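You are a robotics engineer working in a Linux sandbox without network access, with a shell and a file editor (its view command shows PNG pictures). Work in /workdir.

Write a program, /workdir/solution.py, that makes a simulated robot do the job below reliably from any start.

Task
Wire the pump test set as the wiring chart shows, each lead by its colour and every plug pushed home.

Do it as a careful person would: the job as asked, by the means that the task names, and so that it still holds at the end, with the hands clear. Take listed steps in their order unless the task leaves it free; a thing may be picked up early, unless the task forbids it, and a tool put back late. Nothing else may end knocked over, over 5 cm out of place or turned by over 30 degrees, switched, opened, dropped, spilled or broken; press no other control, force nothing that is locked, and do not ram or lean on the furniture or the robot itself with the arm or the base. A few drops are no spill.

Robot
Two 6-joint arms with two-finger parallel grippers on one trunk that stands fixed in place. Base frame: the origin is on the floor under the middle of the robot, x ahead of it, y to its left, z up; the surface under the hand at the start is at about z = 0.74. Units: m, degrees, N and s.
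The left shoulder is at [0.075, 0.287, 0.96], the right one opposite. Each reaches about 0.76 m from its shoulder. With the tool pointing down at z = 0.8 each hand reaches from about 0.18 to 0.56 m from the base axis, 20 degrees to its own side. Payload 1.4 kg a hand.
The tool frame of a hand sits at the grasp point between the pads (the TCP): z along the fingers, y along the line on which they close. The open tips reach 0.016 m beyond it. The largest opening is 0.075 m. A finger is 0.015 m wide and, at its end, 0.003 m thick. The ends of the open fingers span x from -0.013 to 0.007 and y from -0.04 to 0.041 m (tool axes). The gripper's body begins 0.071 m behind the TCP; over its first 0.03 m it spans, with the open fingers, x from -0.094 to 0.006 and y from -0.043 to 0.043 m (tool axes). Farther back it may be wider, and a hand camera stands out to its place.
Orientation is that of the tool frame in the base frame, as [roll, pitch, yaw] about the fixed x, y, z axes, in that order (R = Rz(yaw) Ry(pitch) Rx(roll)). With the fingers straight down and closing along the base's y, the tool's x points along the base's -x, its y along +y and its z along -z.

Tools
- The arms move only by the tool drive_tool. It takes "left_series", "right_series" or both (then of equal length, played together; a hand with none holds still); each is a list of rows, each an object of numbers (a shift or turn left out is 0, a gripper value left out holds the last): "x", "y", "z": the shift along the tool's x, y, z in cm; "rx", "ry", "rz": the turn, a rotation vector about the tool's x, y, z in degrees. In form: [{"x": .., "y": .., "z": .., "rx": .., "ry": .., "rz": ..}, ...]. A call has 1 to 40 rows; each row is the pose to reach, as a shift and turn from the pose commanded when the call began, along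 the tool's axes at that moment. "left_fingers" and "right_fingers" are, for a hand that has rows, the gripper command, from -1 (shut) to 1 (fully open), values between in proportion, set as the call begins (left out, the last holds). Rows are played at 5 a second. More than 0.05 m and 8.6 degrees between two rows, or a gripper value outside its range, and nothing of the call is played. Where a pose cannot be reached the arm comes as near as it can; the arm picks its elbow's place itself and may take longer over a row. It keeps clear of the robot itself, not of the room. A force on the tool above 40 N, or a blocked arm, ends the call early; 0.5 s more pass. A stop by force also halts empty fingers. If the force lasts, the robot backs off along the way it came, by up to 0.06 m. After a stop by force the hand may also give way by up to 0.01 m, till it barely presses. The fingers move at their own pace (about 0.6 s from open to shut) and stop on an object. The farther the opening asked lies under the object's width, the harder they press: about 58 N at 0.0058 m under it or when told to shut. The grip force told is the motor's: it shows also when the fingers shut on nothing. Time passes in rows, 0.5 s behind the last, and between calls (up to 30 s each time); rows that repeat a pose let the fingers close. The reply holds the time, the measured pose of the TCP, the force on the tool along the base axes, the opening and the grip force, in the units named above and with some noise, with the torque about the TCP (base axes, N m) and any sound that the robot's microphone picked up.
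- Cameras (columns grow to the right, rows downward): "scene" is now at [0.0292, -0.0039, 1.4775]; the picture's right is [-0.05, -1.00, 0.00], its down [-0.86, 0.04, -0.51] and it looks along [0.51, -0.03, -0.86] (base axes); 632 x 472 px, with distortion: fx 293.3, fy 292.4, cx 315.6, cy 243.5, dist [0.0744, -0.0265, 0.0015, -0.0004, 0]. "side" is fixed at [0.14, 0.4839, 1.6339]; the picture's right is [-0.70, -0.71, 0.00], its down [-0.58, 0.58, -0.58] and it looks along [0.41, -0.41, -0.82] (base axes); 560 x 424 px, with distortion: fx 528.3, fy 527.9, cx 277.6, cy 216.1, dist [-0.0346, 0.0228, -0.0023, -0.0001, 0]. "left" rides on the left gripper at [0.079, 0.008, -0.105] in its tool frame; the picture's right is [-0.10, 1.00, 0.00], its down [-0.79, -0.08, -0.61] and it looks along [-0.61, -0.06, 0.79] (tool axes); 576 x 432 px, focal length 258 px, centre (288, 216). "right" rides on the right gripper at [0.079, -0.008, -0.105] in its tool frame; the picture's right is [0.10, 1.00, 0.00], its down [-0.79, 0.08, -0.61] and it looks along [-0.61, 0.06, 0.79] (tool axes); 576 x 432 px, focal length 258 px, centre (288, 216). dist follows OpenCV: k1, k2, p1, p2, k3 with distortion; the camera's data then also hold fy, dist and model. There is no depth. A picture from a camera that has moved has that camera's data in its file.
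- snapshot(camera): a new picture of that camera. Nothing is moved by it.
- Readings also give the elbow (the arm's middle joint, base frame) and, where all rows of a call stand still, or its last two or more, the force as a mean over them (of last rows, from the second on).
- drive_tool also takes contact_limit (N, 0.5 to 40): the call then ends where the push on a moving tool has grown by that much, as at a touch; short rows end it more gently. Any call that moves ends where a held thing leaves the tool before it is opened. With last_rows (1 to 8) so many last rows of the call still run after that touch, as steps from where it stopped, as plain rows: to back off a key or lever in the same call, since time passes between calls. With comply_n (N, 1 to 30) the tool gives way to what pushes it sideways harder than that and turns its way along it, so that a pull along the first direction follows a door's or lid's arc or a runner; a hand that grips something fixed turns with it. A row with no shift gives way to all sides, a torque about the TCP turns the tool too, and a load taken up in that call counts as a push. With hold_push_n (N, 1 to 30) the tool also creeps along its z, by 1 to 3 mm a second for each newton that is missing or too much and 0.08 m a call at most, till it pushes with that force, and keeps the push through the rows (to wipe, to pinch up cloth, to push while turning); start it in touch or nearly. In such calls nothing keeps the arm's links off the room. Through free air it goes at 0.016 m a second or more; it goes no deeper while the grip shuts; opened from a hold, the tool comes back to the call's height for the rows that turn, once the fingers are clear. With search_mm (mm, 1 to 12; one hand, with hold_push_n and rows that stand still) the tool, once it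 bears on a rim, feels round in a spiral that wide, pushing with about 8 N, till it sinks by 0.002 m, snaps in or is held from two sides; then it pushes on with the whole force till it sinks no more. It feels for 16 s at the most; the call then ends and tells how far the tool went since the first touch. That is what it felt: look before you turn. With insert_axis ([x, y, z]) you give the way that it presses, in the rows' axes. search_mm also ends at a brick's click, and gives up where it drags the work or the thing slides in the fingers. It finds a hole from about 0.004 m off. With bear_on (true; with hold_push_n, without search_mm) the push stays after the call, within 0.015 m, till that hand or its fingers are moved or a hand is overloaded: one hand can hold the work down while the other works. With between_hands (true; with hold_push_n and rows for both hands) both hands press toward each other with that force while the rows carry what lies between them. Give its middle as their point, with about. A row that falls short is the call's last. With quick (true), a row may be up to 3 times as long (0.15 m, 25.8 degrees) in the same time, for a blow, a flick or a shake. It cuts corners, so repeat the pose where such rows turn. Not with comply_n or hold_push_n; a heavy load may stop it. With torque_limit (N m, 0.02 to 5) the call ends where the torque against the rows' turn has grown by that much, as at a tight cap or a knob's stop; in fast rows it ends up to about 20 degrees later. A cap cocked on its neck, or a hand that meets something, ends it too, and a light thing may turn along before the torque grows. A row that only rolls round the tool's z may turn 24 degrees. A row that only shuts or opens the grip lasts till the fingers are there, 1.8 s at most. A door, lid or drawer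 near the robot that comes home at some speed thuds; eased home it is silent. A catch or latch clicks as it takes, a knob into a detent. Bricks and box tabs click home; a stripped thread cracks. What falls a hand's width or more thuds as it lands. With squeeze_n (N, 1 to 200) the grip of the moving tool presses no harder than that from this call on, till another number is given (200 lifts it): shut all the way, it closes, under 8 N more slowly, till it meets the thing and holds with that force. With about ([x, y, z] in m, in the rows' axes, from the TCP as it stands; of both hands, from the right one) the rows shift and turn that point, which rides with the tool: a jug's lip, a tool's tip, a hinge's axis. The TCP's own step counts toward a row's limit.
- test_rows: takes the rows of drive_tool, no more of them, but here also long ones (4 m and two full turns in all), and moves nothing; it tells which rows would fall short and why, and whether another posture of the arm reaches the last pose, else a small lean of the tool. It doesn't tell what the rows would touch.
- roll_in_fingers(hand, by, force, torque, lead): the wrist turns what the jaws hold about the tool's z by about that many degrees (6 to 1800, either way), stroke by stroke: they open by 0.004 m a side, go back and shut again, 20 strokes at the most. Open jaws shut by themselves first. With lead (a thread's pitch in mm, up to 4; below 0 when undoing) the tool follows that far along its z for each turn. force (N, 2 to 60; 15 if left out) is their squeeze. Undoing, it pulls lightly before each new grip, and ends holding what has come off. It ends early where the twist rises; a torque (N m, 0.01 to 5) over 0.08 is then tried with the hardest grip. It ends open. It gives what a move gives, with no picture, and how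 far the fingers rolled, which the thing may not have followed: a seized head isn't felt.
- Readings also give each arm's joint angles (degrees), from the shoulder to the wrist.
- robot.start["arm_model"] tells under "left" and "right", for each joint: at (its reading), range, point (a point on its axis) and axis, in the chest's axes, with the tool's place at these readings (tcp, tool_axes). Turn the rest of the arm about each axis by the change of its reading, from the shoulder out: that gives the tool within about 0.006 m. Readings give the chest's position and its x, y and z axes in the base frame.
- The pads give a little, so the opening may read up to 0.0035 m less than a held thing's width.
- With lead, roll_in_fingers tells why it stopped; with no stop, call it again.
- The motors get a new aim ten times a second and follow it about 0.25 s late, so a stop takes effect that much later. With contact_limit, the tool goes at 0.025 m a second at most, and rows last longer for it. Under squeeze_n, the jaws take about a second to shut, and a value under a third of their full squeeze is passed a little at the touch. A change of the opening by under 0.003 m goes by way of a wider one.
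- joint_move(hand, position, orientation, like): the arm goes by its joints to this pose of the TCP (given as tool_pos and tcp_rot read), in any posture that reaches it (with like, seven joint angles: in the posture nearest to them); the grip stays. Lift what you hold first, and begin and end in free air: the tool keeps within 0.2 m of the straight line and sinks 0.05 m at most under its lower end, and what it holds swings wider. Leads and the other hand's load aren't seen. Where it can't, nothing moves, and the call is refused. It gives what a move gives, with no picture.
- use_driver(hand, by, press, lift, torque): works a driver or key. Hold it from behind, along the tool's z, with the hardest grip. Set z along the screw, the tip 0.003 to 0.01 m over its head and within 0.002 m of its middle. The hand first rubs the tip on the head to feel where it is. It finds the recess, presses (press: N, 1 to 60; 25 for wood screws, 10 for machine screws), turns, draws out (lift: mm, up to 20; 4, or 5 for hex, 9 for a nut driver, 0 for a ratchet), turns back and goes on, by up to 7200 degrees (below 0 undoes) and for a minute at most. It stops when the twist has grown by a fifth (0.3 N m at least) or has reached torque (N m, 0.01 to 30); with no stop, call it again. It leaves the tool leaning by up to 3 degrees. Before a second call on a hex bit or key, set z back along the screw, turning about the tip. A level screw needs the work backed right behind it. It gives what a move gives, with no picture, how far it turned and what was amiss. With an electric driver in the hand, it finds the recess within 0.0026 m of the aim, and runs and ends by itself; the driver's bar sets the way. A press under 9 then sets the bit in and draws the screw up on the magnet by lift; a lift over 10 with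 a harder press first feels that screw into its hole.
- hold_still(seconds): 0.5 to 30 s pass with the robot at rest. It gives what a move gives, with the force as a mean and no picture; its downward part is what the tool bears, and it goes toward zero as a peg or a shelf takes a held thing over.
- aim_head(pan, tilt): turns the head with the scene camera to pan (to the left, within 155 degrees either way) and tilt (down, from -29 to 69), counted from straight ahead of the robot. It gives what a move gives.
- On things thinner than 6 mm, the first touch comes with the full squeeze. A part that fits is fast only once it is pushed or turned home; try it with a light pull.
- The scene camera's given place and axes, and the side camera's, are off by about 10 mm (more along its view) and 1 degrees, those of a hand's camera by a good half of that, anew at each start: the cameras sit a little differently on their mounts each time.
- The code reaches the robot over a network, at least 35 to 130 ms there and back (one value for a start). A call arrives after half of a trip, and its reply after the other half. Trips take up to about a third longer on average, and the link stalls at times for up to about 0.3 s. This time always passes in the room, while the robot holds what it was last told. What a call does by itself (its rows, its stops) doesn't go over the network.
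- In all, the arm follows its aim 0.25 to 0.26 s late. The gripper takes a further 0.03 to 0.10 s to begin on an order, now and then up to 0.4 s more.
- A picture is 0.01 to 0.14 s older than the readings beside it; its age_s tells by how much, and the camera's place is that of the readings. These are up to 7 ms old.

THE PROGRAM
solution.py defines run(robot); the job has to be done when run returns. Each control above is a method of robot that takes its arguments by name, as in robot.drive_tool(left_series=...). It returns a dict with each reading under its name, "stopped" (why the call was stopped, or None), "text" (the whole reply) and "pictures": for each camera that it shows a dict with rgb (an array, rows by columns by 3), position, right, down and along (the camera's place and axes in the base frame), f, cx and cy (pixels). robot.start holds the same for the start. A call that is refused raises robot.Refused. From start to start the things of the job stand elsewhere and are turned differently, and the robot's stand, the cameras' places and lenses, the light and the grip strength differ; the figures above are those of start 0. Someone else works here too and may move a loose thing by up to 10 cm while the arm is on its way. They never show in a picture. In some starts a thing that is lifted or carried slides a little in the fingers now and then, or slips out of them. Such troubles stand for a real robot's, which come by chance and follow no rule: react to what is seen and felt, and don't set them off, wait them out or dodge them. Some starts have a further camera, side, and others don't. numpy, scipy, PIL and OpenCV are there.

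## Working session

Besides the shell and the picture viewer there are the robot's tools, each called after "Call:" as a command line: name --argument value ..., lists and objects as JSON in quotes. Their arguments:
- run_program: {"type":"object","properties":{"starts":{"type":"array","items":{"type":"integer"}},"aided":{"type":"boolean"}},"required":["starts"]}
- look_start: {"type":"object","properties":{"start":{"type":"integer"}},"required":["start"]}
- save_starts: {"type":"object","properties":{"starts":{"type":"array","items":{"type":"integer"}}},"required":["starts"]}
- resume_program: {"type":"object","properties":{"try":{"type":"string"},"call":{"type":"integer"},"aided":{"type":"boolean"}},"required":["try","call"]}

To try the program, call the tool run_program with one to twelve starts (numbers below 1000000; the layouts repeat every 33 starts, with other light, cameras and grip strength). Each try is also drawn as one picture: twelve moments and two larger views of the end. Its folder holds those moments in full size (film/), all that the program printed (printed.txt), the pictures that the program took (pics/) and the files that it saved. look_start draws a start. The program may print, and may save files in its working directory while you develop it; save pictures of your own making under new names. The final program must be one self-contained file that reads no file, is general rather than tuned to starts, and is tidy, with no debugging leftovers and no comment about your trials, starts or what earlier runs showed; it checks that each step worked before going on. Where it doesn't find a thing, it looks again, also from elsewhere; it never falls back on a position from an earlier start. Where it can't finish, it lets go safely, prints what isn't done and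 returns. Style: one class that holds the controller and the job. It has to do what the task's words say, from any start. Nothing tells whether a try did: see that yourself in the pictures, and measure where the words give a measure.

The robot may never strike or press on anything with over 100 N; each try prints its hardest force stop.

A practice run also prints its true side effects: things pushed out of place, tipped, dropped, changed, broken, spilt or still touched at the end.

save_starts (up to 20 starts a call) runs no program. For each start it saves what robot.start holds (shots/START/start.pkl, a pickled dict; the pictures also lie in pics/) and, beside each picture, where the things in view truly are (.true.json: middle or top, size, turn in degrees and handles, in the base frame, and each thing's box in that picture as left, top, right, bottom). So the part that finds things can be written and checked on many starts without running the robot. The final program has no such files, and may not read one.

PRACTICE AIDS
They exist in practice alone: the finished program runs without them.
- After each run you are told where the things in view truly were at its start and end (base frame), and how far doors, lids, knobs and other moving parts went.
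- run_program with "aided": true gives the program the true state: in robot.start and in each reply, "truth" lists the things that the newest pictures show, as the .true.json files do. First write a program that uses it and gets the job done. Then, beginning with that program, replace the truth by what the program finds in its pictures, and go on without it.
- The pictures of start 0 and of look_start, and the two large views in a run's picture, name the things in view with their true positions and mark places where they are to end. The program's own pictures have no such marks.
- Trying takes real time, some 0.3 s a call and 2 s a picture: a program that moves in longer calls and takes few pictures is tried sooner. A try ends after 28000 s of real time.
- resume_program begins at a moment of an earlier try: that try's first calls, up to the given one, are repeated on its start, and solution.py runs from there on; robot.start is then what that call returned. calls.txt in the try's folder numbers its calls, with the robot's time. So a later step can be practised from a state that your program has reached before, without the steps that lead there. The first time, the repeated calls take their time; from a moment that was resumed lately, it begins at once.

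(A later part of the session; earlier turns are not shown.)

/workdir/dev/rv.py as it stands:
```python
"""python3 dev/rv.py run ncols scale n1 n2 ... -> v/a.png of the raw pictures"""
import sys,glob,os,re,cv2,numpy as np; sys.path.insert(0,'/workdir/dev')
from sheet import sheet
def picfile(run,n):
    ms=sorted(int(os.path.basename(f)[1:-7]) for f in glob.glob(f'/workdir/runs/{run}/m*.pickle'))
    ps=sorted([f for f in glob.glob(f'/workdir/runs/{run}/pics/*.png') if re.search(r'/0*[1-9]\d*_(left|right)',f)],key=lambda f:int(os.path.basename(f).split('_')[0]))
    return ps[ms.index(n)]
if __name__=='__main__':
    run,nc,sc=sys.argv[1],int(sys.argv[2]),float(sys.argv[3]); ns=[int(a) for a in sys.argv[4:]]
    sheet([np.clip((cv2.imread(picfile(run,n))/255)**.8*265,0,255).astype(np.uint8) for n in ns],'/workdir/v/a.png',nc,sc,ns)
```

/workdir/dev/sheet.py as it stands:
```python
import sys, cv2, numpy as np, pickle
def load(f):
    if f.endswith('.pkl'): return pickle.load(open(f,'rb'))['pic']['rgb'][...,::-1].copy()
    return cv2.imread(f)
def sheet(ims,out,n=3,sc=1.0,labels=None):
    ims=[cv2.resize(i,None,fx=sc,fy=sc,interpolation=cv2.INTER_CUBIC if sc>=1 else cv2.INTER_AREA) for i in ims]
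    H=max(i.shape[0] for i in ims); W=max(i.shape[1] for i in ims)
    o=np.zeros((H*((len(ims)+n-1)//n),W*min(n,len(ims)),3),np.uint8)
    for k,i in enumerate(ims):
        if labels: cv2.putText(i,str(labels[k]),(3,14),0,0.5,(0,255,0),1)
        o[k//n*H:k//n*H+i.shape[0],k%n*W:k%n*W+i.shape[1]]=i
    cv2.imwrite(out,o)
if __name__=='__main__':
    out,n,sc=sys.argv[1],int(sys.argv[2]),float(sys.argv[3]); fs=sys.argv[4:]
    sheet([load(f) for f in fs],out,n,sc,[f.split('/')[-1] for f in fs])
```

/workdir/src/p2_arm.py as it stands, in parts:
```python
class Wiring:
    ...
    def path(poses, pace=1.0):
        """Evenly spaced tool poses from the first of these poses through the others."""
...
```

Call:
run_program --starts '[348,372,350,351,353,354,356,357,358,359,360,361]' --aided true

```text
start 348: the program ran to its end; ended at 1120 s after 859 calls; force stops 0; side effects: none; picture: runs/041_start348/film.png
truly, at the start (base frame, m): blue patch lead middle [0.286, -0.111, 0.743]; blue plug middle [0.238, 0.104, 0.747], turned 26.0 degrees; blue plug middle [0.291, -0.337, 0.746], turned 3.0 degrees; red patch lead middle [0.277, 0.004, 0.744]; red plug middle [0.26, 0.23, 0.746], turned 5.0 degrees; red plug middle [0.33, -0.213, 0.747], turned 23.0 degrees; yellow patch lead middle [0.391, -0.056, 0.743]; yellow plug middle [0.445, 0.166, 0.747], turned -13.0 degrees; yellow plug middle [0.339, -0.278, 0.746], turned -13.0 degrees; black patch lead middle [0.394, 0.109, 0.743]; black plug middle [0.436, 0.333, 0.746], turned -11.0 degrees; black plug middle [0.351, -0.115, 0.746], turned -11.0 degrees; brown patch lead middle [0.43, 0.02, 0.743]; brown plug middle [0.433, 0.248, 0.746], turned -1.0 degrees; brown plug middle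 [0.428, -0.208, 0.746], turned -1.0 degrees
truly, at the end (base frame, m): blue patch lead middle [0.334, -0.135, 0.764]; blue plug middle [0.448, -0.04, 0.785], turned -90.0 degrees; blue plug middle [0.448, -0.218, 0.785], turned 91.0 degrees; red patch lead middle [0.335, 0.19, 0.764]; red plug middle [0.448, 0.291, 0.785], turned -87.0 degrees; red plug middle [0.448, 0.1, 0.785], turned 92.0 degrees; yellow patch lead middle [0.334, -0.176, 0.764]; yellow plug middle [0.448, -0.08, 0.785], turned -90.0 degrees; yellow plug middle [0.448, -0.26, 0.785], turned 90.0 degrees; black patch lead middle [0.335, 0.149, 0.764]; black plug middle [0.448, 0.249, 0.785], turned -90.0 degrees; black plug middle [0.448, 0.06, 0.785], turned 91.0 degrees; brown patch lead middle [0.358, -0.153, 0.771]; brown plug middle [0.448, 0.0, 0.785], turned -88.0 degrees; brown plug middle [0.447, -0.302, 0.785], turned 89.0 degrees; torn diaphragm middle [0.29, 0.59, 0.749], turned -20.0 degrees
All five leads are plugged in as the chart shows.
calls 858 done 10 cpu 80

start 372: the program ran to its end; ended at 954 s after 747 calls; force stops 0; side effects: none; picture: runs/041_start372/film.png
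truly, at the start (base frame, m): blue patch lead middle [0.249, -0.161, 0.743]; blue plug middle [0.245, 0.067, 0.746], turned 1.0 degrees; blue plug middle [0.254, -0.389, 0.746], turned 1.0 degrees; red patch lead middle [0.271, -0.01, 0.743]; red plug middle [0.25, 0.216, 0.746], turned 5.0 degrees; red plug middle [0.293, -0.237, 0.746], turned 5.0 degrees; yellow patch lead middle [0.313, -0.118, 0.743]; yellow plug middle [0.322, 0.109, 0.746], turned -2.0 degrees; yellow plug middle [0.305, -0.346, 0.746], turned -2.0 degrees; black patch lead middle [0.364, -0.004, 0.744]; black plug middle [0.344, 0.222, 0.746], turned 0.0 degrees; black plug middle [0.422, -0.223, 0.746], turned 19.0 degrees; brown patch lead middle [0.384, -0.077, 0.743]; brown plug middle [0.384, 0.143, 0.746], turned 13.0 degrees; brown plug middle [0.388, -0.296, 0.746], turned 16.0 degrees
truly, at the end (base frame, m): blue patch lead middle [0.333, -0.234, 0.765]; blue plug middle [0.448, -0.14, 0.785], turned -90.0 degrees; blue plug middle [0.448, -0.318, 0.785], turned 92.0 degrees; red patch lead middle [0.335, 0.089, 0.765]; red plug middle [0.448, 0.191, 0.785], turned -87.0 degrees; red plug middle [0.448, 0.0, 0.785], turned 90.0 degrees; yellow patch lead middle [0.334, -0.276, 0.764]; yellow plug middle [0.448, -0.18, 0.785], turned -90.0 degrees; yellow plug middle [0.448, -0.36, 0.785], turned 91.0 degrees; black patch lead middle [0.335, 0.049, 0.763]; black plug middle [0.448, 0.149, 0.785], turned -88.0 degrees; black plug middle [0.448, -0.04, 0.785], turned 91.0 degrees; brown patch lead middle [0.359, -0.253, 0.77]; brown plug middle [0.448, -0.1, 0.785], turned -89.0 degrees; brown plug middle [0.448, -0.402, 0.785], turned 91.0 degrees; torn diaphragm middle [0.29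, 0.49, 0.749], turned -20.0 degrees
All five leads are plugged in as the chart shows.
calls 746 done 10 cpu 72

start 350: the program ran to its end; ended at 912 s after 760 calls; force stops 0; side effects: none; picture: runs/041_start350/film.png
truly, at the start (base frame, m): blue patch lead middle [0.3, -0.062, 0.743]; blue plug middle [0.297, 0.166, 0.746], turned 1.0 degrees; blue plug middle [0.303, -0.29, 0.746], turned 1.0 degrees; red patch lead middle [0.327, 0.074, 0.743]; red plug middle [0.313, 0.302, 0.746], turned 3.0 degrees; red plug middle [0.34, -0.153, 0.746], turned 3.0 degrees; yellow patch lead middle [0.378, -0.016, 0.743]; yellow plug middle [0.375, 0.212, 0.746], turned 1.0 degrees; yellow plug middle [0.381, -0.244, 0.746], turned 1.0 degrees; black patch lead middle [0.435, 0.048, 0.745]; black plug middle [0.424, 0.274, 0.746], turned 177.0 degrees; black plug middle [0.489, -0.173, 0.747], turned 17.0 degrees; brown patch lead middle [0.443, 0.001, 0.743]; brown plug middle [0.459, 0.229, 0.746], turned -4.0 degrees; brown plug middle [0.427, -0.226, 0.746], turned -4.0 degrees
truly, at the end (base frame, m): blue patch lead middle [0.383, -0.135, 0.765]; blue plug middle [0.498, -0.04, 0.785], turned -88.0 degrees; blue plug middle [0.498, -0.218, 0.785], turned 91.0 degrees; red patch lead middle [0.385, 0.19, 0.764]; red plug middle [0.498, 0.291, 0.785], turned -87.0 degrees; red plug middle [0.498, 0.1, 0.785], turned 90.0 degrees; yellow patch lead middle [0.384, -0.175, 0.763]; yellow plug middle [0.498, -0.08, 0.785], turned -88.0 degrees; yellow plug middle [0.498, -0.26, 0.785], turned 92.0 degrees; black patch lead middle [0.386, 0.151, 0.766]; black plug middle [0.498, 0.249, 0.785], turned 90.0 degrees; black plug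 middle [0.498, 0.06, 0.785], turned 90.0 degrees; brown patch lead middle [0.409, -0.153, 0.769]; brown plug middle [0.498, 0.0, 0.785], turned -88.0 degrees; brown plug middle [0.498, -0.302, 0.785], turned 92.0 degrees; torn diaphragm middle [0.34, 0.59, 0.749], turned -20.0 degrees
All five leads are plugged in as the chart shows.
calls 759 done 10 cpu 76

start 351: the program ran to its end; ended at 908 s after 709 calls; force stops 0; side effects: none; picture: runs/041_start351/film.png
truly, at the start (base frame, m): blue patch lead middle [0.316, -0.052, 0.744]; blue plug middle [0.312, 0.176, 0.747], turned -2.0 degrees; blue plug middle [0.321, -0.28, 0.746], turned 1.0 degrees; red patch lead middle [0.318, 0.072, 0.744]; red plug middle [0.317, 0.3, 0.746], turned 1.0 degrees; red plug middle [0.322, -0.155, 0.747], turned 0.0 degrees; yellow patch lead middle [0.392, -0.044, 0.743]; yellow plug middle [0.38, 0.184, 0.746], turned 3.0 degrees; yellow plug middle [0.405, -0.271, 0.746], turned 5.0 degrees; black patch lead middle [0.419, 0.034, 0.743]; black plug middle [0.424, 0.262, 0.746], turned -3.0 degrees; black plug middle [0.426, -0.194, 0.746], turned 3.0 degrees; brown patch lead middle [0.452, -0.092, 0.743]; brown plug middle [0.439, 0.136, 0.746], turned 3.0 degrees; brown plug middle [0.466, -0.319, 0.746], turned 3.0 degrees; torn diaphragm middle [0.34, 0.59, 0.749], turned -20.0 degrees
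truly, at the end (base frame, m): blue patch lead middle [0.384, -0.135, 0.764]; blue plug middle [0.498, -0.04, 0.785], turned -90.0 degrees; blue plug middle [0.498, -0.218, 0.785], turned 90.0 degrees; red patch lead middle [0.385, 0.19, 0.765]; red plug middle [0.498, 0.291, 0.785], turned -88.0 degrees; red plug middle [0.498, 0.1, 0.785], turned 91.0 degrees; yellow patch lead middle [0.384, -0.175, 0.766]; yellow plug middle [0.498, -0.08, 0.785], turned -90.0 degrees; yellow plug middle [0.498, -0.26, 0.785], turned 89.0 degrees; black patch lead middle [0.385, 0.148, 0.765]; black plug middle [0.498, 0.249, 0.785], turned -90.0 degrees; black plug middle [0.498, 0.06, 0.785], turned 91.0 degrees; brown patch lead middle [0.41, -0.154, 0.766]; brown plug middle [0.498, 0.0, 0.785], turned -89.0 degrees; brown plug middle [0.498, -0.302, 0.785], turned 89.0 degrees; torn diaphragm middle [0.34, 0.59, 0.749], turned -20.0 degrees
All five leads are plugged in as the chart shows.
calls 708 done 10 cpu 73

start 353: the program ran to its end; ended at 816 s after 662 calls; force stops 1, the hardest at 40 N; side effects: none; picture: runs/041_start353/film.png
truly, at the start (base frame, m): blue patch lead middle [0.307, -0.188, 0.743]; blue plug middle [0.303, 0.04, 0.746], turned 1.0 degrees; blue plug middle [0.31, -0.416, 0.746], turned 1.0 degrees; red patch lead middle [0.317, 0.001, 0.743]; red plug middle [0.305, 0.228, 0.746], turned 3.0 degrees; red plug middle [0.329, -0.227, 0.746], turned 3.0 degrees; yellow patch lead middle [0.357, -0.105, 0.743]; yellow plug middle [0.361, 0.123, 0.746], turned -1.0 degrees; yellow plug middle [0.353, -0.333, 0.746], turned -1.0 degrees; black patch lead middle [0.423, 0.015, 0.743]; black plug middle [0.443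, 0.242, 0.746], turned -5.0 degrees; black plug middle [0.402, -0.212, 0.746], turned -5.0 degrees; brown patch lead middle [0.459, -0.188, 0.743]; brown plug middle [0.463, 0.04, 0.746], turned -1.0 degrees; brown plug middle [0.454, -0.416, 0.746], turned -1.0 degrees
truly, at the end (base frame, m): blue patch lead middle [0.383, -0.234, 0.765]; blue plug middle [0.498, -0.14, 0.785], turned -91.0 degrees; blue plug middle [0.498, -0.318, 0.785], turned 90.0 degrees; red patch lead middle [0.385, 0.089, 0.766]; red plug middle [0.498, 0.191, 0.785], turned -88.0 degrees; red plug middle [0.498, 0.0, 0.785], turned 90.0 degrees; yellow patch lead middle [0.384, -0.276, 0.764]; yellow plug middle [0.498, -0.18, 0.785], turned -88.0 degrees; yellow plug middle [0.498, -0.36, 0.785], turned 90.0 degrees; black patch lead middle [0.385, 0.05, 0.764]; black plug middle [0.498, 0.149, 0.785], turned -90.0 degrees; black plug middle [0.498, -0.04, 0.785], turned 90.0 degrees; brown patch lead middle [0.409, -0.253, 0.77]; brown plug middle [0.498, -0.1, 0.785], turned -89.0 degrees; brown plug middle [0.498, -0.402, 0.785], turned 90.0 degrees; torn diaphragm middle [0.34, 0.49, 0.749], turned -20.0 degrees
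All five leads are plugged in as the chart shows.
calls 661 done 10 cpu 57

start 354: the program ran to its end; ended at 973 s after 745 calls; force stops 0; side effects: none; picture: runs/041_start354/film.png
truly, at the start (base frame, m): blue patch lead middle [0.309, -0.127, 0.743]; blue plug middle [0.299, 0.101, 0.746], turned 2.0 degrees; blue plug middle [0.319, -0.355, 0.746], turned 2.0 degrees; red patch lead middle [0.326, -0.014, 0.743]; red plug middle [0.32, 0.214, 0.746], turned 1.0 degrees; red plug middle [0.332, -0.242, 0.746], turned 1.0 degrees; yellow patch lead middle [0.366, -0.154, 0.743]; yellow plug middle [0.369, 0.074, 0.746], turned -1.0 degrees; yellow plug middle [0.362, -0.382, 0.746], turned -1.0 degrees; black patch lead middle [0.425, -0.031, 0.743]; black plug middle [0.382, 0.193, 0.746], turned 11.0 degrees; black plug middle [0.468, -0.255, 0.746], turned 11.0 degrees; brown patch lead middle [0.44, -0.135, 0.744]; brown plug middle [0.436, 0.092, 0.746], turned 1.0 degrees; brown plug middle [0.446, -0.362, 0.746], turned 1.0 degrees; torn diaphragm middle [0.34, 0.49, 0.749], turned -20.0 degrees
truly, at the end (base frame, m): blue patch lead middle [0.383, -0.234, 0.765]; blue plug middle [0.498, -0.14, 0.785], turned -91.0 degrees; blue plug middle [0.498, -0.318, 0.785], turned 90.0 degrees; red patch lead middle [0.385, 0.09, 0.764]; red plug middle [0.498, 0.191, 0.785], turned -89.0 degrees; red plug middle [0.497, 0.0, 0.785], turned 92.0 degrees; yellow patch lead middle [0.384, -0.276, 0.764]; yellow plug middle [0.498, -0.18, 0.785], turned -90.0 degrees; yellow plug middle [0.498, -0.36, 0.785], turned 92.0 degrees; black patch lead middle [0.385, 0.049, 0.764]; black plug middle [0.498, 0.149, 0.785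], turned -91.0 degrees; black plug middle [0.498, -0.04, 0.785], turned 91.0 degrees; brown patch lead middle [0.409, -0.253, 0.77]; brown plug middle [0.498, -0.1, 0.785], turned -90.0 degrees; brown plug middle [0.498, -0.402, 0.785], turned 91.0 degrees; torn diaphragm middle [0.34, 0.49, 0.749], turned -20.0 degrees
All five leads are plugged in as the chart shows.
calls 744 done 10 cpu 81

start 356: the program ran to its end; ended at 1849 s after 1503 calls; force stops 4, the hardest at 43 N; side effects: none; picture: runs/041_start356/film.png
truly, at the start (base frame, m): blue patch lead middle [0.305, -0.017, 0.743]; blue plug middle [0.303, 0.211, 0.746], turned 0.0 degrees; blue plug middle [0.307, -0.245, 0.746], turned 0.0 degrees; red patch lead middle [0.327, -0.096, 0.743]; red plug middle [0.322, 0.132, 0.746], turned 1.0 degrees; red plug middle [0.332, -0.324, 0.746], turned 1.0 degrees; yellow patch lead middle [0.417, -0.059, 0.743]; yellow plug middle [0.462, 0.164, 0.746], turned -11.0 degrees; yellow plug middle [0.372, -0.283, 0.746], turned -11.0 degrees; black patch lead middle [0.418, -0.147, 0.744]; black plug middle [0.417, 0.08, 0.747], turned 3.0 degrees; black plug middle [0.408, -0.373, 0.746], turned -1.0 degrees; brown patch lead middle [0.459, -0.154, 0.743]; brown plug middle [0.458, 0.074, 0.746], turned 0.0 degrees; brown plug middle [0.46, -0.382, 0.746], turned 0.0 degrees; torn diaphragm middle [0.34, 0.49, 0.749], turned -20.0 degrees
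truly, at the end (base frame, m): blue patch lead middle [0.383, -0.235, 0.764]; blue plug middle [0.498, -0.14, 0.785], turned -88.0 degrees; blue plug middle [0.498, -0.318, 0.785], turned 92.0 degrees; red patch lead middle [0.385, 0.089, 0.764]; red plug middle [0.497, 0.191, 0.785], turned -87.0 degrees; red plug middle [0.498, 0.0, 0.785], turned 89.0 degrees; yellow patch lead middle [0.384, -0.276, 0.764]; yellow plug middle [0.498, -0.18, 0.785], turned -88.0 degrees; yellow plug middle [0.498, -0.36, 0.785], turned 89.0 degrees; black patch lead middle [0.376, 0.078, 0.743]; black plug middle [0.477, -0.012, 0.747], turned -66.0 degrees; black plug middle [0.486, 0.216, 0.746], turned 109.0 degrees; brown patch lead middle [0.415, -0.252, 0.761]; brown plug middle [0.498, -0.1, 0.785], turned -88.0 degrees; brown plug middle [0.498, -0.402, 0.785], turned 91.0 degrees; scrap tray middle [0.475, 0.41, 0.752], turned -90.0 degrees
CAP
calls 1502 done 8 cpu 173

start 357: the program ran to its end; ended at 733 s after 610 calls; force stops 0; side effects: none; picture: runs/041_start357/film.png
truly, at the start (base frame, m): blue patch lead middle [0.321, -0.142, 0.743]; blue plug middle [0.318, 0.086, 0.746], turned 1.0 degrees; blue plug middle [0.324, -0.37, 0.746], turned 1.0 degrees; red patch lead middle [0.338, 0.1, 0.745]; red plug middle [0.35, 0.328, 0.746], turned -4.0 degrees; red plug middle [0.334, -0.127, 0.746], turned -176.0 degrees; yellow patch lead middle [0.346, 0.017, 0.743]; yellow plug middle [0.305, 0.241, 0.746], turned 9.0 degrees; yellow plug middle [0.371, -0.209, 0.746], turned 6.0 degrees; black patch lead middle [0.463, 0.129, 0.743]; black plug middle [0.456, 0.357, 0.746], turned 2.0 degrees; black plug middle [0.47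, -0.099, 0.746], turned 2.0 degrees; brown patch lead middle [0.412, -0.017, 0.743]; brown plug middle [0.37, 0.207, 0.746], turned 10.0 degrees; brown plug middle [0.453, -0.241, 0.746], turned 10.0 degrees
truly, at the end (base frame, m): blue patch lead middle [0.383, -0.134, 0.765]; blue plug middle [0.498, -0.04, 0.785], turned -90.0 degrees; blue plug middle [0.498, -0.218, 0.785], turned 92.0 degrees; red patch lead middle [0.385, 0.19, 0.765]; red plug middle [0.498, 0.291, 0.785], turned -90.0 degrees; red plug middle [0.498, 0.1, 0.785], turned 92.0 degrees; yellow patch lead middle [0.384, -0.176, 0.764]; yellow plug middle [0.498, -0.08, 0.785], turned -90.0 degrees; yellow plug middle [0.498, -0.26, 0.785], turned 92.0 degrees; black patch lead middle [0.385, 0.149, 0.764]; black plug middle [0.498, 0.249, 0.785], turned -90.0 degrees; black plug middle [0.498, 0.06, 0.785], turned 91.0 degrees; brown patch lead middle [0.409, -0.153, 0.769]; brown plug middle [0.498, 0.0, 0.785], turned -88.0 degrees; brown plug middle [0.498, -0.302, 0.785], turned 92.0 degrees; torn diaphragm middle [0.34, 0.59, 0.749], turned -20.0 degrees
All five leads are plugged in as the chart shows.
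calls 609 done 10 cpu 55

start 358: the program ran to its end; ended at 848 s after 697 calls; force stops 1, the hardest at 40 N; side effects: none; picture: runs/041_start358/film.png
truly, at the start (base frame, m): blue patch lead middle [0.315, -0.229, 0.743]; blue plug middle [0.323, -0.001, 0.746], turned -2.0 degrees; blue plug middle [0.308, -0.457, 0.746], turned -2.0 degrees; red patch lead middle [0.341, -0.075, 0.743]; red plug middle [0.346, 0.153, 0.746], turned -1.0 degrees; red plug middle [0.336, -0.302, 0.746], turned -1.0 degrees; yellow patch lead middle [0.397, -0.159, 0.743]; yellow plug middle [0.382, 0.068, 0.746], turned 4.0 degrees; yellow plug middle [0.412, -0.387, 0.746], turned 4.0 degrees; black patch lead middle [0.455, -0.021, 0.743]; black plug middle [0.451, 0.207, 0.746], turned -1.0 degrees; black plug middle [0.455, -0.249, 0.746], turned -1.0 degrees; brown patch lead middle [0.476, -0.137, 0.743]; brown plug middle [0.502, 0.089, 0.746], turned -14.0 degrees; brown plug middle [0.478, -0.364, 0.746], turned 2.0 degrees; torn diaphragm middle [0.34, 0.49, 0.749], turned -20.0 degrees
truly, at the end (base frame, m): blue patch lead middle [0.383, -0.235, 0.766]; blue plug middle [0.498, -0.14, 0.785], turned -90.0 degrees; blue plug middle [0.498, -0.318, 0.785], turned 90.0 degrees; red patch lead middle [0.384, 0.093, 0.768]; red plug middle [0.498, 0.191, 0.785], turned -90.0 degrees; red plug middle [0.498, 0.0, 0.785], turned -91.0 degrees; yellow patch lead middle [0.384, -0.275, 0.764]; yellow plug middle [0.498, -0.18, 0.785], turned -90.0 degrees; yellow plug middle [0.498, -0.36, 0.785], turned 89.0 degrees; black patch lead middle [0.385, 0.049, 0.764]; black plug middle [0.498, 0.149, 0.785], turned -91.0 degrees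; black plug middle [0.498, -0.04, 0.785], turned 91.0 degrees; brown patch lead middle [0.409, -0.253, 0.77]; brown plug middle [0.498, -0.1, 0.785], turned -89.0 degrees; brown plug middle [0.498, -0.402, 0.785], turned 91.0 degrees; torn diaphragm middle [0.34, 0.49, 0.749], turned -20.0 degrees
All five leads are plugged in as the chart shows.
calls 696 done 10 cpu 58

start 359: the program ran to its end; ended at 774 s after 572 calls; force stops 0; side effects: none; picture: runs/041_start359/film.png
truly, at the start (base frame, m): blue patch lead middle [0.256, 0.023, 0.743]; blue plug middle [0.255, 0.251, 0.746], turned 0.0 degrees; blue plug middle [0.256, -0.205, 0.746], turned 0.0 degrees; red patch lead middle [0.295, 0.0, 0.743]; red plug middle [0.295, 0.228, 0.746], turned 0.0 degrees; red plug middle [0.295, -0.228, 0.746], turned 0.0 degrees; yellow patch lead middle [0.347, -0.095, 0.743]; yellow plug middle [0.331, 0.133, 0.746], turned 4.0 degrees; yellow plug middle [0.363, -0.322, 0.746], turned 4.0 degrees; black patch lead middle [0.383, 0.014, 0.743]; black plug middle [0.404, 0.241, 0.746], turned -5.0 degrees; black plug middle [0.362, -0.213, 0.746], turned -5.0 degrees; brown patch lead middle [0.418, -0.095, 0.743]; brown plug middle [0.416, 0.133, 0.746], turned 1.0 degrees; brown plug middle [0.42, -0.323, 0.746], turned 1.0 degrees
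truly, at the end (base frame, m): blue patch lead middle [0.333, -0.184, 0.766]; blue plug middle [0.448, -0.09, 0.785], turned -90.0 degrees; blue plug middle [0.448, -0.268, 0.785], turned 89.0 degrees; red patch lead middle [0.335, 0.139, 0.766]; red plug middle [0.448, 0.241, 0.785], turned -91.0 degrees; red plug middle [0.448, 0.05, 0.785], turned 92.0 degrees; yellow patch lead middle [0.334, -0.225, 0.764]; yellow plug middle [0.448, -0.13, 0.785], turned -90.0 degrees; yellow plug middle [0.448, -0.31, 0.785], turned 89.0 degrees; black patch lead middle [0.335, 0.099, 0.764]; black plug middle [0.448, 0.199, 0.785], turned -90.0 degrees; black plug middle [0.447, 0.01, 0.785], turned 91.0 degrees; brown patch lead middle [0.359, -0.203, 0.77]; brown plug middle [0.448, -0.05, 0.785], turned -88.0 degrees; brown plug middle [0.448, -0.352, 0.785], turned 91.0 degrees; torn diaphragm middle [0.29, 0.54, 0.749], turned -20.0 degrees
All five leads are plugged in as the chart shows.
calls 571 done 10 cpu 60

start 360: the program ran to its end; ended at 863 s after 678 calls; force stops 0; side effects: none; picture: runs/041_start360/film.png
truly, at the start (base frame, m): blue patch lead middle [0.326, -0.125, 0.743]; blue plug middle [0.312, 0.101, 0.746], turned 5.0 degrees; blue plug middle [0.332, -0.353, 0.746], turned 2.0 degrees; red patch lead middle [0.346, 0.042, 0.744]; red plug middle [0.333, 0.267, 0.746], turned 6.0 degrees; red plug middle [0.33, -0.184, 0.747], turned -6.0 degrees; yellow patch lead middle [0.388, -0.095, 0.743]; yellow plug middle [0.375, 0.132, 0.746], turned 3.0 degrees; yellow plug middle [0.401, -0.323, 0.746], turned 3.0 degrees; black patch lead middle [0.406, -0.008, 0.743]; black plug middle [0.408, 0.22, 0.746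], turned 0.0 degrees; black plug middle [0.405, -0.236, 0.746], turned 0.0 degrees; brown patch lead middle [0.463, 0.029, 0.743]; brown plug middle [0.464, 0.257, 0.746], turned 0.0 degrees; brown plug middle [0.461, -0.199, 0.746], turned 0.0 degrees
truly, at the end (base frame, m): blue patch lead middle [0.383, -0.134, 0.765]; blue plug middle [0.498, -0.04, 0.785], turned -89.0 degrees; blue plug middle [0.498, -0.218, 0.785], turned 90.0 degrees; red patch lead middle [0.385, 0.189, 0.765]; red plug middle [0.498, 0.291, 0.785], turned -88.0 degrees; red plug middle [0.498, 0.1, 0.785], turned 92.0 degrees; yellow patch lead middle [0.384, -0.175, 0.764]; yellow plug middle [0.498, -0.08, 0.785], turned -89.0 degrees; yellow plug middle [0.498, -0.26, 0.785], turned 92.0 degrees; black patch lead middle [0.385, 0.149, 0.764]; black plug middle [0.498, 0.249, 0.785], turned -91.0 degrees; black plug middle [0.498, 0.06, 0.785], turned 91.0 degrees; brown patch lead middle [0.409, -0.153, 0.769]; brown plug middle [0.498, 0.0, 0.785], turned -90.0 degrees; brown plug middle [0.498, -0.302, 0.785], turned 92.0 degrees; torn diaphragm middle [0.34, 0.59, 0.749], turned -20.0 degrees
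All five leads are plugged in as the chart shows.
calls 677 done 10 cpu 56

start 361: the program ran to its end; ended at 1185 s after 883 calls; force stops 0; side effects: none; picture: runs/041_start361/film.png
truly, at the start (base frame, m): blue patch lead middle [0.362, -0.245, 0.744]; blue plug middle [0.298, -0.028, 0.747], turned 19.0 degrees; blue plug middle [0.417, -0.465, 0.746], turned 15.0 degrees; red patch lead middle [0.37, 0.021, 0.743]; red plug middle [0.397, 0.247, 0.746], turned -7.0 degrees; red plug middle [0.353, -0.206, 0.747], turned 0.0 degrees; yellow patch lead middle [0.331, -0.104, 0.743]; yellow plug middle [0.313, 0.123, 0.746], turned 5.0 degrees; yellow plug middle [0.35, -0.331, 0.746], turned 6.0 degrees; black patch lead middle [0.464, -0.035, 0.743]; black plug middle [0.458, 0.193, 0.746], turned -3.0 degrees; black plug middle [0.473, -0.263, 0.746], turned 2.0 degrees; brown patch lead middle [0.435, -0.109, 0.743]; brown plug middle [0.484, 0.113, 0.747], turned -21.0 degrees; brown plug middle [0.399, -0.334, 0.746], turned -9.0 degrees
truly, at the end (base frame, m): blue patch lead middle [0.385, -0.24, 0.766]; blue plug middle [0.498, -0.14, 0.785], turned -88.0 degrees; blue plug middle [0.498, -0.318, 0.785], turned 90.0 degrees; red patch lead middle [0.385, 0.09, 0.766]; red plug middle [0.498, 0.191, 0.785], turned -91.0 degrees; red plug middle [0.498, 0.0, 0.785], turned 92.0 degrees; yellow patch lead middle [0.385, -0.269, 0.764]; yellow plug middle [0.498, -0.18, 0.785], turned -90.0 degrees; yellow plug middle [0.498, -0.36, 0.785], turned 91.0 degrees; black patch lead middle [0.385, 0.049, 0.764]; black plug middle [0.498, 0.149, 0.785], turned -91.0 degrees; black plug middle [0.498, -0.04, 0.785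], turned 91.0 degrees; brown patch lead middle [0.408, -0.253, 0.769]; brown plug middle [0.498, -0.1, 0.785], turned -88.0 degrees; brown plug middle [0.497, -0.402, 0.785], turned 90.0 degrees; torn diaphragm middle [0.34, 0.49, 0.749], turned -20.0 degrees
All five leads are plugged in as the chart shows.
calls 882 done 10 cpu 111
```

```bash
cd /workdir; grep "JOB\|>>\|survey\|HOLD\|laid\|passed\|thud\|pop" runs/041_start356/log.txt | cut -c1-200
```

```text
 38 t64 survey 28 black[413 91 y95]1.42 black[401 -354 y91]1.37 red[316 142 y92]1.66 red[326 -336 y-88]1.52 blue[298 219 y90]1.70 blue[301 -257 y-90]1.61 yellow[461 176 y78]1.62 yellow[363 -295 y-102]
 39 t64 JOB ('blue', 'draw') [300.9 -257.3 744.6 y-89.5 p-0.0] right lay turn=0 tilt=10 lean=0 roll=0 cost=4
 63 t88   laid [304.0 -553.4 746.3 y-90.0 p-0.0] wish [299.2 -553.4 0.0 y-90.0 p-0.0]
 70 t99 survey 5 blue[294 -75 y92]1.59 blue[307 -555 y-89]1.58
 71 t99 JOB ('red', 'draw') [316.2 141.9 744.7 y91.6 p0.0] left lay turn=180 tilt=10 lean=0 roll=0 cost=8
102 t131   laid [324.0 408.3 746.3 y90.0 p0.0] wish [321.3 408.3 0.0 y90.0 p0.0]
109 t142 survey 5 red[319 -65 y-92]1.66 red[330 416 y92]1.66
110 t142 JOB ('black', 'draw') [412.9 91.2 741.4 y94.9 p0.0] left lay turn=180 tilt=10 lean=0 roll=0 cost=8
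147 t176   laid [384.0 408.6 746.3 y90.0 p0.0] wish [407.0 408.6 0.0 y90.0 p0.0]
154 t187 survey 5 black[431 -65 y-84]1.51 black[385 417 y94]1.50
155 t187 JOB ('brown', 'draw') [450.4 -392.2 744.6 y-93.7 p-0.0] right lay turn=0 tilt=37 lean=8 roll=0 cost=3
178 t214   laid [434.1 -553.5 746.3 y-90.0 p-0.0] wish [451.3 -553.5 0.0 y-90.0 p-0.0]
185 t226 survey 5 brown[437 -553 y-88]1.58 brown[448 -72 y88]1.53
186 t226 JOB ('yellow', 'draw') [363.0 -294.6 746.2 y-101.6 p-0.0] right lay turn=15 tilt=37 lean=0 roll=0 cost=4
211 t251   laid [404.2 -553.5 746.3 y-90.0 p-0.0] wish [411.9 -553.5 0.0 y-90.0 p-0.0]
218 t263 survey 5 yellow[412 -555 y-89]1.55 yellow[419 -72 y81]1.52
232 t290 survey 14 red[321 -66 y-92]1.60 red[330 416 y91]1.58 black[421 -169 y-80]1.49 black[391 280 y-89]1.32 brown[448 -76 y90]1.58 brown[436 -553 y-88]1.35 blue[295 -78 y93]1.65 blue[306 -556 y-89]
233 t290 JOB ('black', 'draw') [391.3 279.6 741.1 y-89.4 p-0.0] left lay turn=0 tilt=37 lean=0 roll=0 cost=0
265 t324   laid [384.4 408.6 746.3 y90.0 p0.0] wish [405.9 408.6 0.0 y90.0 p0.0]
265 t324 HOLD left
277 t345 survey 12 blue[308 -557 y-89]1.56 blue[296 -74 y91]1.55 brown[447 -71 y87]1.56 brown[437 -553 y-88]1.54 yellow[434 26 y85]1.61 yellow[407 -454 y-94]1.49
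278 t345 JOB ('yellow', 'draw') [406.6 -453.9 743.7 y-94.0 p-0.0] right lay turn=0 tilt=37 lean=0 roll=0 cost=0
316 t380   laid [394.3 -553.5 746.3 y-90.0 p-0.0] wish [420.5 -553.5 0.0 y-90.0 p-0.0]
323 t392 survey 5 yellow[404 -561 y-92]1.58 yellow[428 -80 y85]1.56
358 t447 survey 33 black[347 397 y-134]1.55 black[481 133 y-106]1.07
386 t496 survey 28 red[320 -66 y-92]1.61 red[329 416 y92]1.59 blue[295 -78 y93]1.63 blue[306 -557 y-89]1.57 yellow[428 -79 y85]1.58 yellow[403 -562 y-89]1.52 brown[448 -76 y90]1.60 brown[436 -554 y-88
387 t496 JOB ('brown', 0) [447.7 -75.9 743.5 y89.6 p0.0] CONT U right direct turn=0 tilt=37 lean=0 roll=0 cost=0
476 t599 survey 3 brown[425 -448 y-56]1.53
477 t599 JOB ('brown', 'last') [424.6 -448.1 746.1 y-56.2 p-0.0] MOTO U right direct turn=0 tilt=37 lean=0 roll=0 cost=0
504 t630 JOB ('black', 1) [347.0 397.7 746.4 y-134.0 p-0.0] ARRA _ left lay turn=180 tilt=10 lean=0 roll=0 cost=32
537 t662   laid [384.5 404.7 746.3 y-67.5 p-0.0] wish [352.1 404.7 743.9 y-133.5 p0.0]
572 t709 survey 33 black[362 402 y-113]1.53 black[492 166 y-93]1.13
573 t709 JOB ('yellow', 0) [428.2 -78.6 744.7 y85.0 p0.0] CONT W right direct turn=0 tilt=37 lean=0 roll=0 cost=30
623 t766 survey 3 yellow[403 -535 y-67]1.51
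624 t766 JOB ('yellow', 'last') [403.0 -534.7 750.1 y-67.5 p-0.0] MOTO W right direct turn=0 tilt=37 lean=0 roll=0 cost=0
667 t817 JOB ('red', 0) [320.4 -66.3 746.0 y-92.1 p-0.0] CONT P+ left direct turn=0 tilt=37 lean=0 roll=0 cost=0
717 t873 survey 3 red[302 336 y86]1.64
718 t873 JOB ('red', 'last') [302.0 336.4 741.6 y85.9 p0.0] ARRA * left direct turn=0 tilt=37 lean=0 roll=0 cost=0
747 t908 JOB ('black', 1) [361.9 402.4 742.4 y-112.9 p-0.0] ARRA _ left lay turn=180 tilt=10 lean=0 roll=0 cost=32
774 t934   laid [334.5 392.1 746.3 y-67.5 p-0.0] wish [361.1 407.1 741.8 y-112.0 p0.0]
809 t981 survey 33 black[309 385 y-106]1.57
810 t981 JOB ('black', 0) [308.9 384.9 740.0 y-105.5 p-0.0] CONT P- left lay turn=180 tilt=10 lean=0 roll=0 cost=32
836 t1007   laid [364.5 394.9 746.3 y-67.5 p-0.0] wish [307.9 394.9 742.0 y-105.5 p0.0]
868 t1052 survey 30 black[325 386 y-107]1.57
869 t1052 JOB ('black', 0) [325.4 385.6 740.1 y-106.5 p-0.0] CONT P- left lay turn=180 tilt=10 lean=0 roll=0 cost=32
897 t1080   laid [374.5 395.0 746.3 y-67.5 p-0.0] wish [324.6 395.0 742.9 y-106.0 p0.0]
929 t1125 survey 30 black[355 386 y-97]1.50
930 t1125 JOB ('black', 0) [355.0 386.1 742.6 y-97.4 p-0.0] CONT P- left lay turn=180 tilt=10 lean=0 roll=0 cost=32
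957 t1152   laid [324.5 388.0 746.3 y-48.6 p-0.0] wish [351.4 388.0 744.9 y-97.2 p0.0]
989 t1198 survey 30 black[265 388 y-105]1.48 black[490 194 y-89]1.01
990 t1198 JOB ('black', 0) [489.9 194.3 740.8 y-88.6 p-0.0] CONT P- left direct turn=15 tilt=37 lean=8 roll=0 cost=19
997 t1209      !! stopped in row 2 (left hand): the force on the tool passed its limit a None [2.0, 0.5, 0.7]
997 t1209   >> Setback: the left hand met something (stopped in row 2 (left hand): the force on the tool passed its limit at 43 N (the readings are from after the stop); the commanded pose is now the 
1031 t1256 survey 32 black[491 197 y-87]1.06
1032 t1256 JOB ('black', 0) [490.5 196.5 742.9 y-86.7 p-0.0] CONT P- left direct turn=0 tilt=37 lean=8 roll=0 cost=21
1041 t1270      !! stopped in row 2 (left hand): the force on the tool passed its limit a None [4.2, 2.1, 0.2]
1041 t1270   >> Setback: the left hand met something (stopped in row 2 (left hand): the force on the tool passed its limit at 42 N (the readings are from after the stop); the commanded pose is now the
1074 t1316 survey 32 black[265 387 y-104]1.49 black[488 195 y-88]1.09
1075 t1316 JOB ('blue', 0) [294.9 -77.8 744.5 y92.9 p0.0] CONT V right direct turn=0 tilt=37 lean=0 roll=0 cost=0
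1113 t1363 survey 3 blue[302 -492 y-86]1.57
1114 t1363 JOB ('blue', 'last') [301.9 -491.8 742.0 y-86.0 p-0.0] MOTO V right direct turn=0 tilt=37 lean=0 roll=0 cost=0
1144 t1397 JOB ('black', 1) [265.5 387.3 742.8 y-104.3 p-0.0] ARRA _ left lay turn=180 tilt=10 lean=0 roll=0 cost=32
1179 t1432   laid [324.4 386.0 746.3 y-67.5 p-0.0] wish [264.1 401.0 737.0 y-105.3 p0.0]
1214 t1480 survey 33 black[332 372 y-72]1.51
1215 t1480 JOB ('black', 0) [332.0 372.0 741.6 y-71.9 p-0.0] CONT P- left direct turn=0 tilt=37 lean=0 roll=0 cost=20
1286 t1581 survey 22 black[482 -8 y26]1.46 black[491 219 y19]1.35
1287 t1581 JOB ('black', 1) [491.4 219.1 743.5 y18.8 p0.0] ARRA _ left lay turn=0 tilt=10 lean=-22 roll=0 cost=50
1292 t1589      !! stopped in row 4 (left hand): the force on the tool passed its limit a None [-0.2, 0.2, 0.3]
1292 t1589   >> Setback: the left hand met something (stopped in row 4 (left hand): the force on the tool passed its limit at 42 N (the readings are from after the stop); the commanded pose is now the
1294 t1590 JOB ('black', 1) [498.9 218.8 736.5 y19.3 p0.0] ARRA _ left lay turn=-15 tilt=37 lean=-22 roll=0 cost=60
1305 t1601      !! stopped in row 4 (left hand): the force on the tool passed its limit a None [-1.3, 1.2, 2.6]
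1307 t1602   >> Setback: the fingers did not come down beside the black plug.
1327 t1630 survey 19 black[481 -9 y26]1.45 black[496 217 y19]1.40
1328 t1630 JOB ('black', 1) [496.1 216.5 743.5 y18.8 p0.0] ARRA _ left lay turn=15 tilt=10 lean=-22 roll=0 cost=70
1335 t1638   >> Setback: the black plug is not as planned
1364 t1679 survey 28 black[481 -8 y25]1.31 black[425 381 y-91]1.21
1365 t1679 JOB ('black', 1) [424.8 380.6 743.8 y-91.0 p-0.0] ARRA _ left direct turn=15 tilt=37 lean=0 roll=0 cost=4
1372 t1689   >> Setback: the black plug is not as planned
1396 t1722 survey 23 black[480 -8 y27]1.45 black[495 217 y19]1.32
1397 t1722 JOB ('black', 1) [495.4 216.7 744.3 y18.6 p0.0] ARRA _ left lay turn=15 tilt=10 lean=-22 roll=0 cost=70
1405 t1731   >> Setback: the black plug is not as planned
1425 t1762 survey 19 black[496 217 y19]1.49 black[481 -9 y24]1.48
1426 t1762 JOB ('black', 1) [495.8 216.9 745.6 y19.0 p0.0] ARRA _ left lay turn=15 tilt=10 lean=-22 roll=0 cost=70
1458 t1790   >> Setback: the fingers did not close on the black plug alone.
1473 t1810 survey 14 black[496 219 y19]1.48 black[481 -9 y26]1.46
1474 t1810 JOB ('black', 1) [496.0 219.1 743.0 y19.3 p0.0] ARRA _ left lay turn=0 tilt=10 lean=-22 roll=0 cost=78
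1485 t1824   >> Setback: the black plug is not as planned
```

```bash
cd /workdir/dev; cat scenes.py; awk '$1>=218 && $1<=268' ../runs/041_start356/log.txt | cut -c1-200; python3 - <<'E'
import pickle,glob,os
last=None
for f in sorted(glob.glob('/workdir/runs/041_start356/m*.pickle'),key=lambda f:int(os.path.basename(f)[1:-7])):
    n=int(os.path.basename(f)[1:-7]); d=pickle.load(open(f,'rb'))
    t=[(t['centre'],t['yaw']) for t in d['truth'] or [] if t['name']=='black plug']
    if t!=last and t and (n<360 or 1200<n<1290): print(n,d['hand'],d['stage'],t); last=t
E
python3 rv.py 041_start356 3 0.8 222 224 226 228 230 232
```

```text
"""python3 dev/scenes.py run first last ncols scale -> v/a.png of the scene snapshots before each job"""
import sys,glob,os,re,cv2,numpy as np; sys.path.insert(0,'/workdir/dev')
from sheet import sheet
run,a,b,nc,sc=sys.argv[1],int(sys.argv[2]),int(sys.argv[3]),int(sys.argv[4]),float(sys.argv[5])
ps=sorted([f for f in glob.glob(f'/workdir/runs/{run}/pics/*_scene.png') if int(os.path.basename(f).split('_')[0])>0],key=lambda f:int(os.path.basename(f).split('_')[0]))
jobs=[' '.join([l.split()[0]]+[w.strip("(',)") for w in l.split()[3:5]]) for l in open(f'/workdir/runs/{run}/log.txt') if ' JOB ' in l]+['end']*9
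sel=[(p,j) for p,j in zip(ps,jobs)][a:b]
sheet([cv2.imread(p)[150:335,70:560] for p,j in sel],'/workdir/v/a.png',nc,sc,[j for p,j in sel])
218 t263 survey 5 yellow[412 -555 y-89]1.55 yellow[419 -72 y81]1.52
232 t290 survey 14 red[321 -66 y-92]1.60 red[330 416 y91]1.58 black[421 -169 y-80]1.49 black[391 280 y-89]1.32 brown[448 -76 y90]1.58 brown[436 -553 y-88]1.35 blue[295 -78 y93]1.65 blue[306 -556 y-89]
233 t290 JOB ('black', 'draw') [391.3 279.6 741.1 y-89.4 p-0.0] left lay turn=0 tilt=37 lean=0 roll=0 cost=0
237 t298      see 237 [385.1 261.1 737.2 y-93.8 p0.6] in tool [  2.3  -7.2 103.3] 0.51 0.48 black
239 t300      see 239 [385.9 267.5 743.7 y-91.1 p-0.4] in tool [-0.9 -0.8 32.7] 0.48 0.59 black
246 t305      see 246 [386.8 266.9 743.1 y-92.5 p-2.4] in tool [-19.1  -4.4  30.5] 0.48 0.58 black
246 t305      landed [0.  1.3 2.1] shift [ 0.7 -2.3] tips 0.7414 [-0.8, -0.8, 6.0]
247 t306      gap 0.0114 60.4
265 t324   laid [384.4 408.6 746.3 y90.0 p0.0] wish [405.9 408.6 0.0 y90.0 p0.0]
265 t324 HOLD left
3 left  [([0.417, 0.08, 0.747], 3.0), ([0.408, -0.373, 0.746], -1.0)]
152 left survey [([0.389, 0.404, 0.746], 4.0), ([0.434, -0.049, 0.746], 6.0)]
216 right survey [([0.394, 0.298, 0.746], -1.0), ([0.424, -0.155, 0.747], 4.0)]
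267 right survey [([0.395, 0.383, 0.747], 180.0), ([0.485, 0.147, 0.746], 173.0)]
275 right survey [([0.395, 0.383, 0.747], 179.0), ([0.485, 0.147, 0.746], 173.0)]
294 right yellow [([0.395, 0.384, 0.747], 179.0), ([0.485, 0.147, 0.746], 173.0)]
329 left survey [([0.359, 0.406, 0.749], 107.0), ([0.491, 0.146, 0.746], -9.0)]
1203 left survey [([0.33, 0.383, 0.748], 41.0), ([0.496, 0.209, 0.748], 2.0)]
1242 left black [([0.434, -0.038, 0.872], 106.0), ([0.48, 0.223, 0.746], 111.0)]
1247 left black [([0.456, -0.042, 0.79], 87.0), ([0.482, 0.217, 0.746], 109.0)]
1260 right black [([0.477, -0.011, 0.747], -66.0), ([0.485, 0.216, 0.746], 108.0)]Traceback (most recent call last):
  File "/workdir/dev/rv.py", line 10, in <module>
    sheet([np.clip((cv2.imread(picfile(run,n))/255)**.8*265,0,255).astype(np.uint8) for n in ns],'/workdir/v/a.png',nc,sc,ns)
                               ~~~~~~~^^^^^^^
  File "/workdir/dev/rv.py", line 7, in picfile
    return ps[ms.index(n)]
              ~~~~~~~~^^^
ValueError: 222 is not in list
```

```bash
cd /workdir/dev; ls ../runs/041_start356/m2[1-4]*.pickle | xargs -n1 basename | tr '\n' ' '; python3 rv.py 041_start356 3 0.8 221 223 225 237 239 246
```

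```text
m216.pickle m218.pickle m221.pickle m223.pickle m225.pickle m228.pickle m230.pickle m232.pickle m237.pickle m239.pickle m246.pickle 
```

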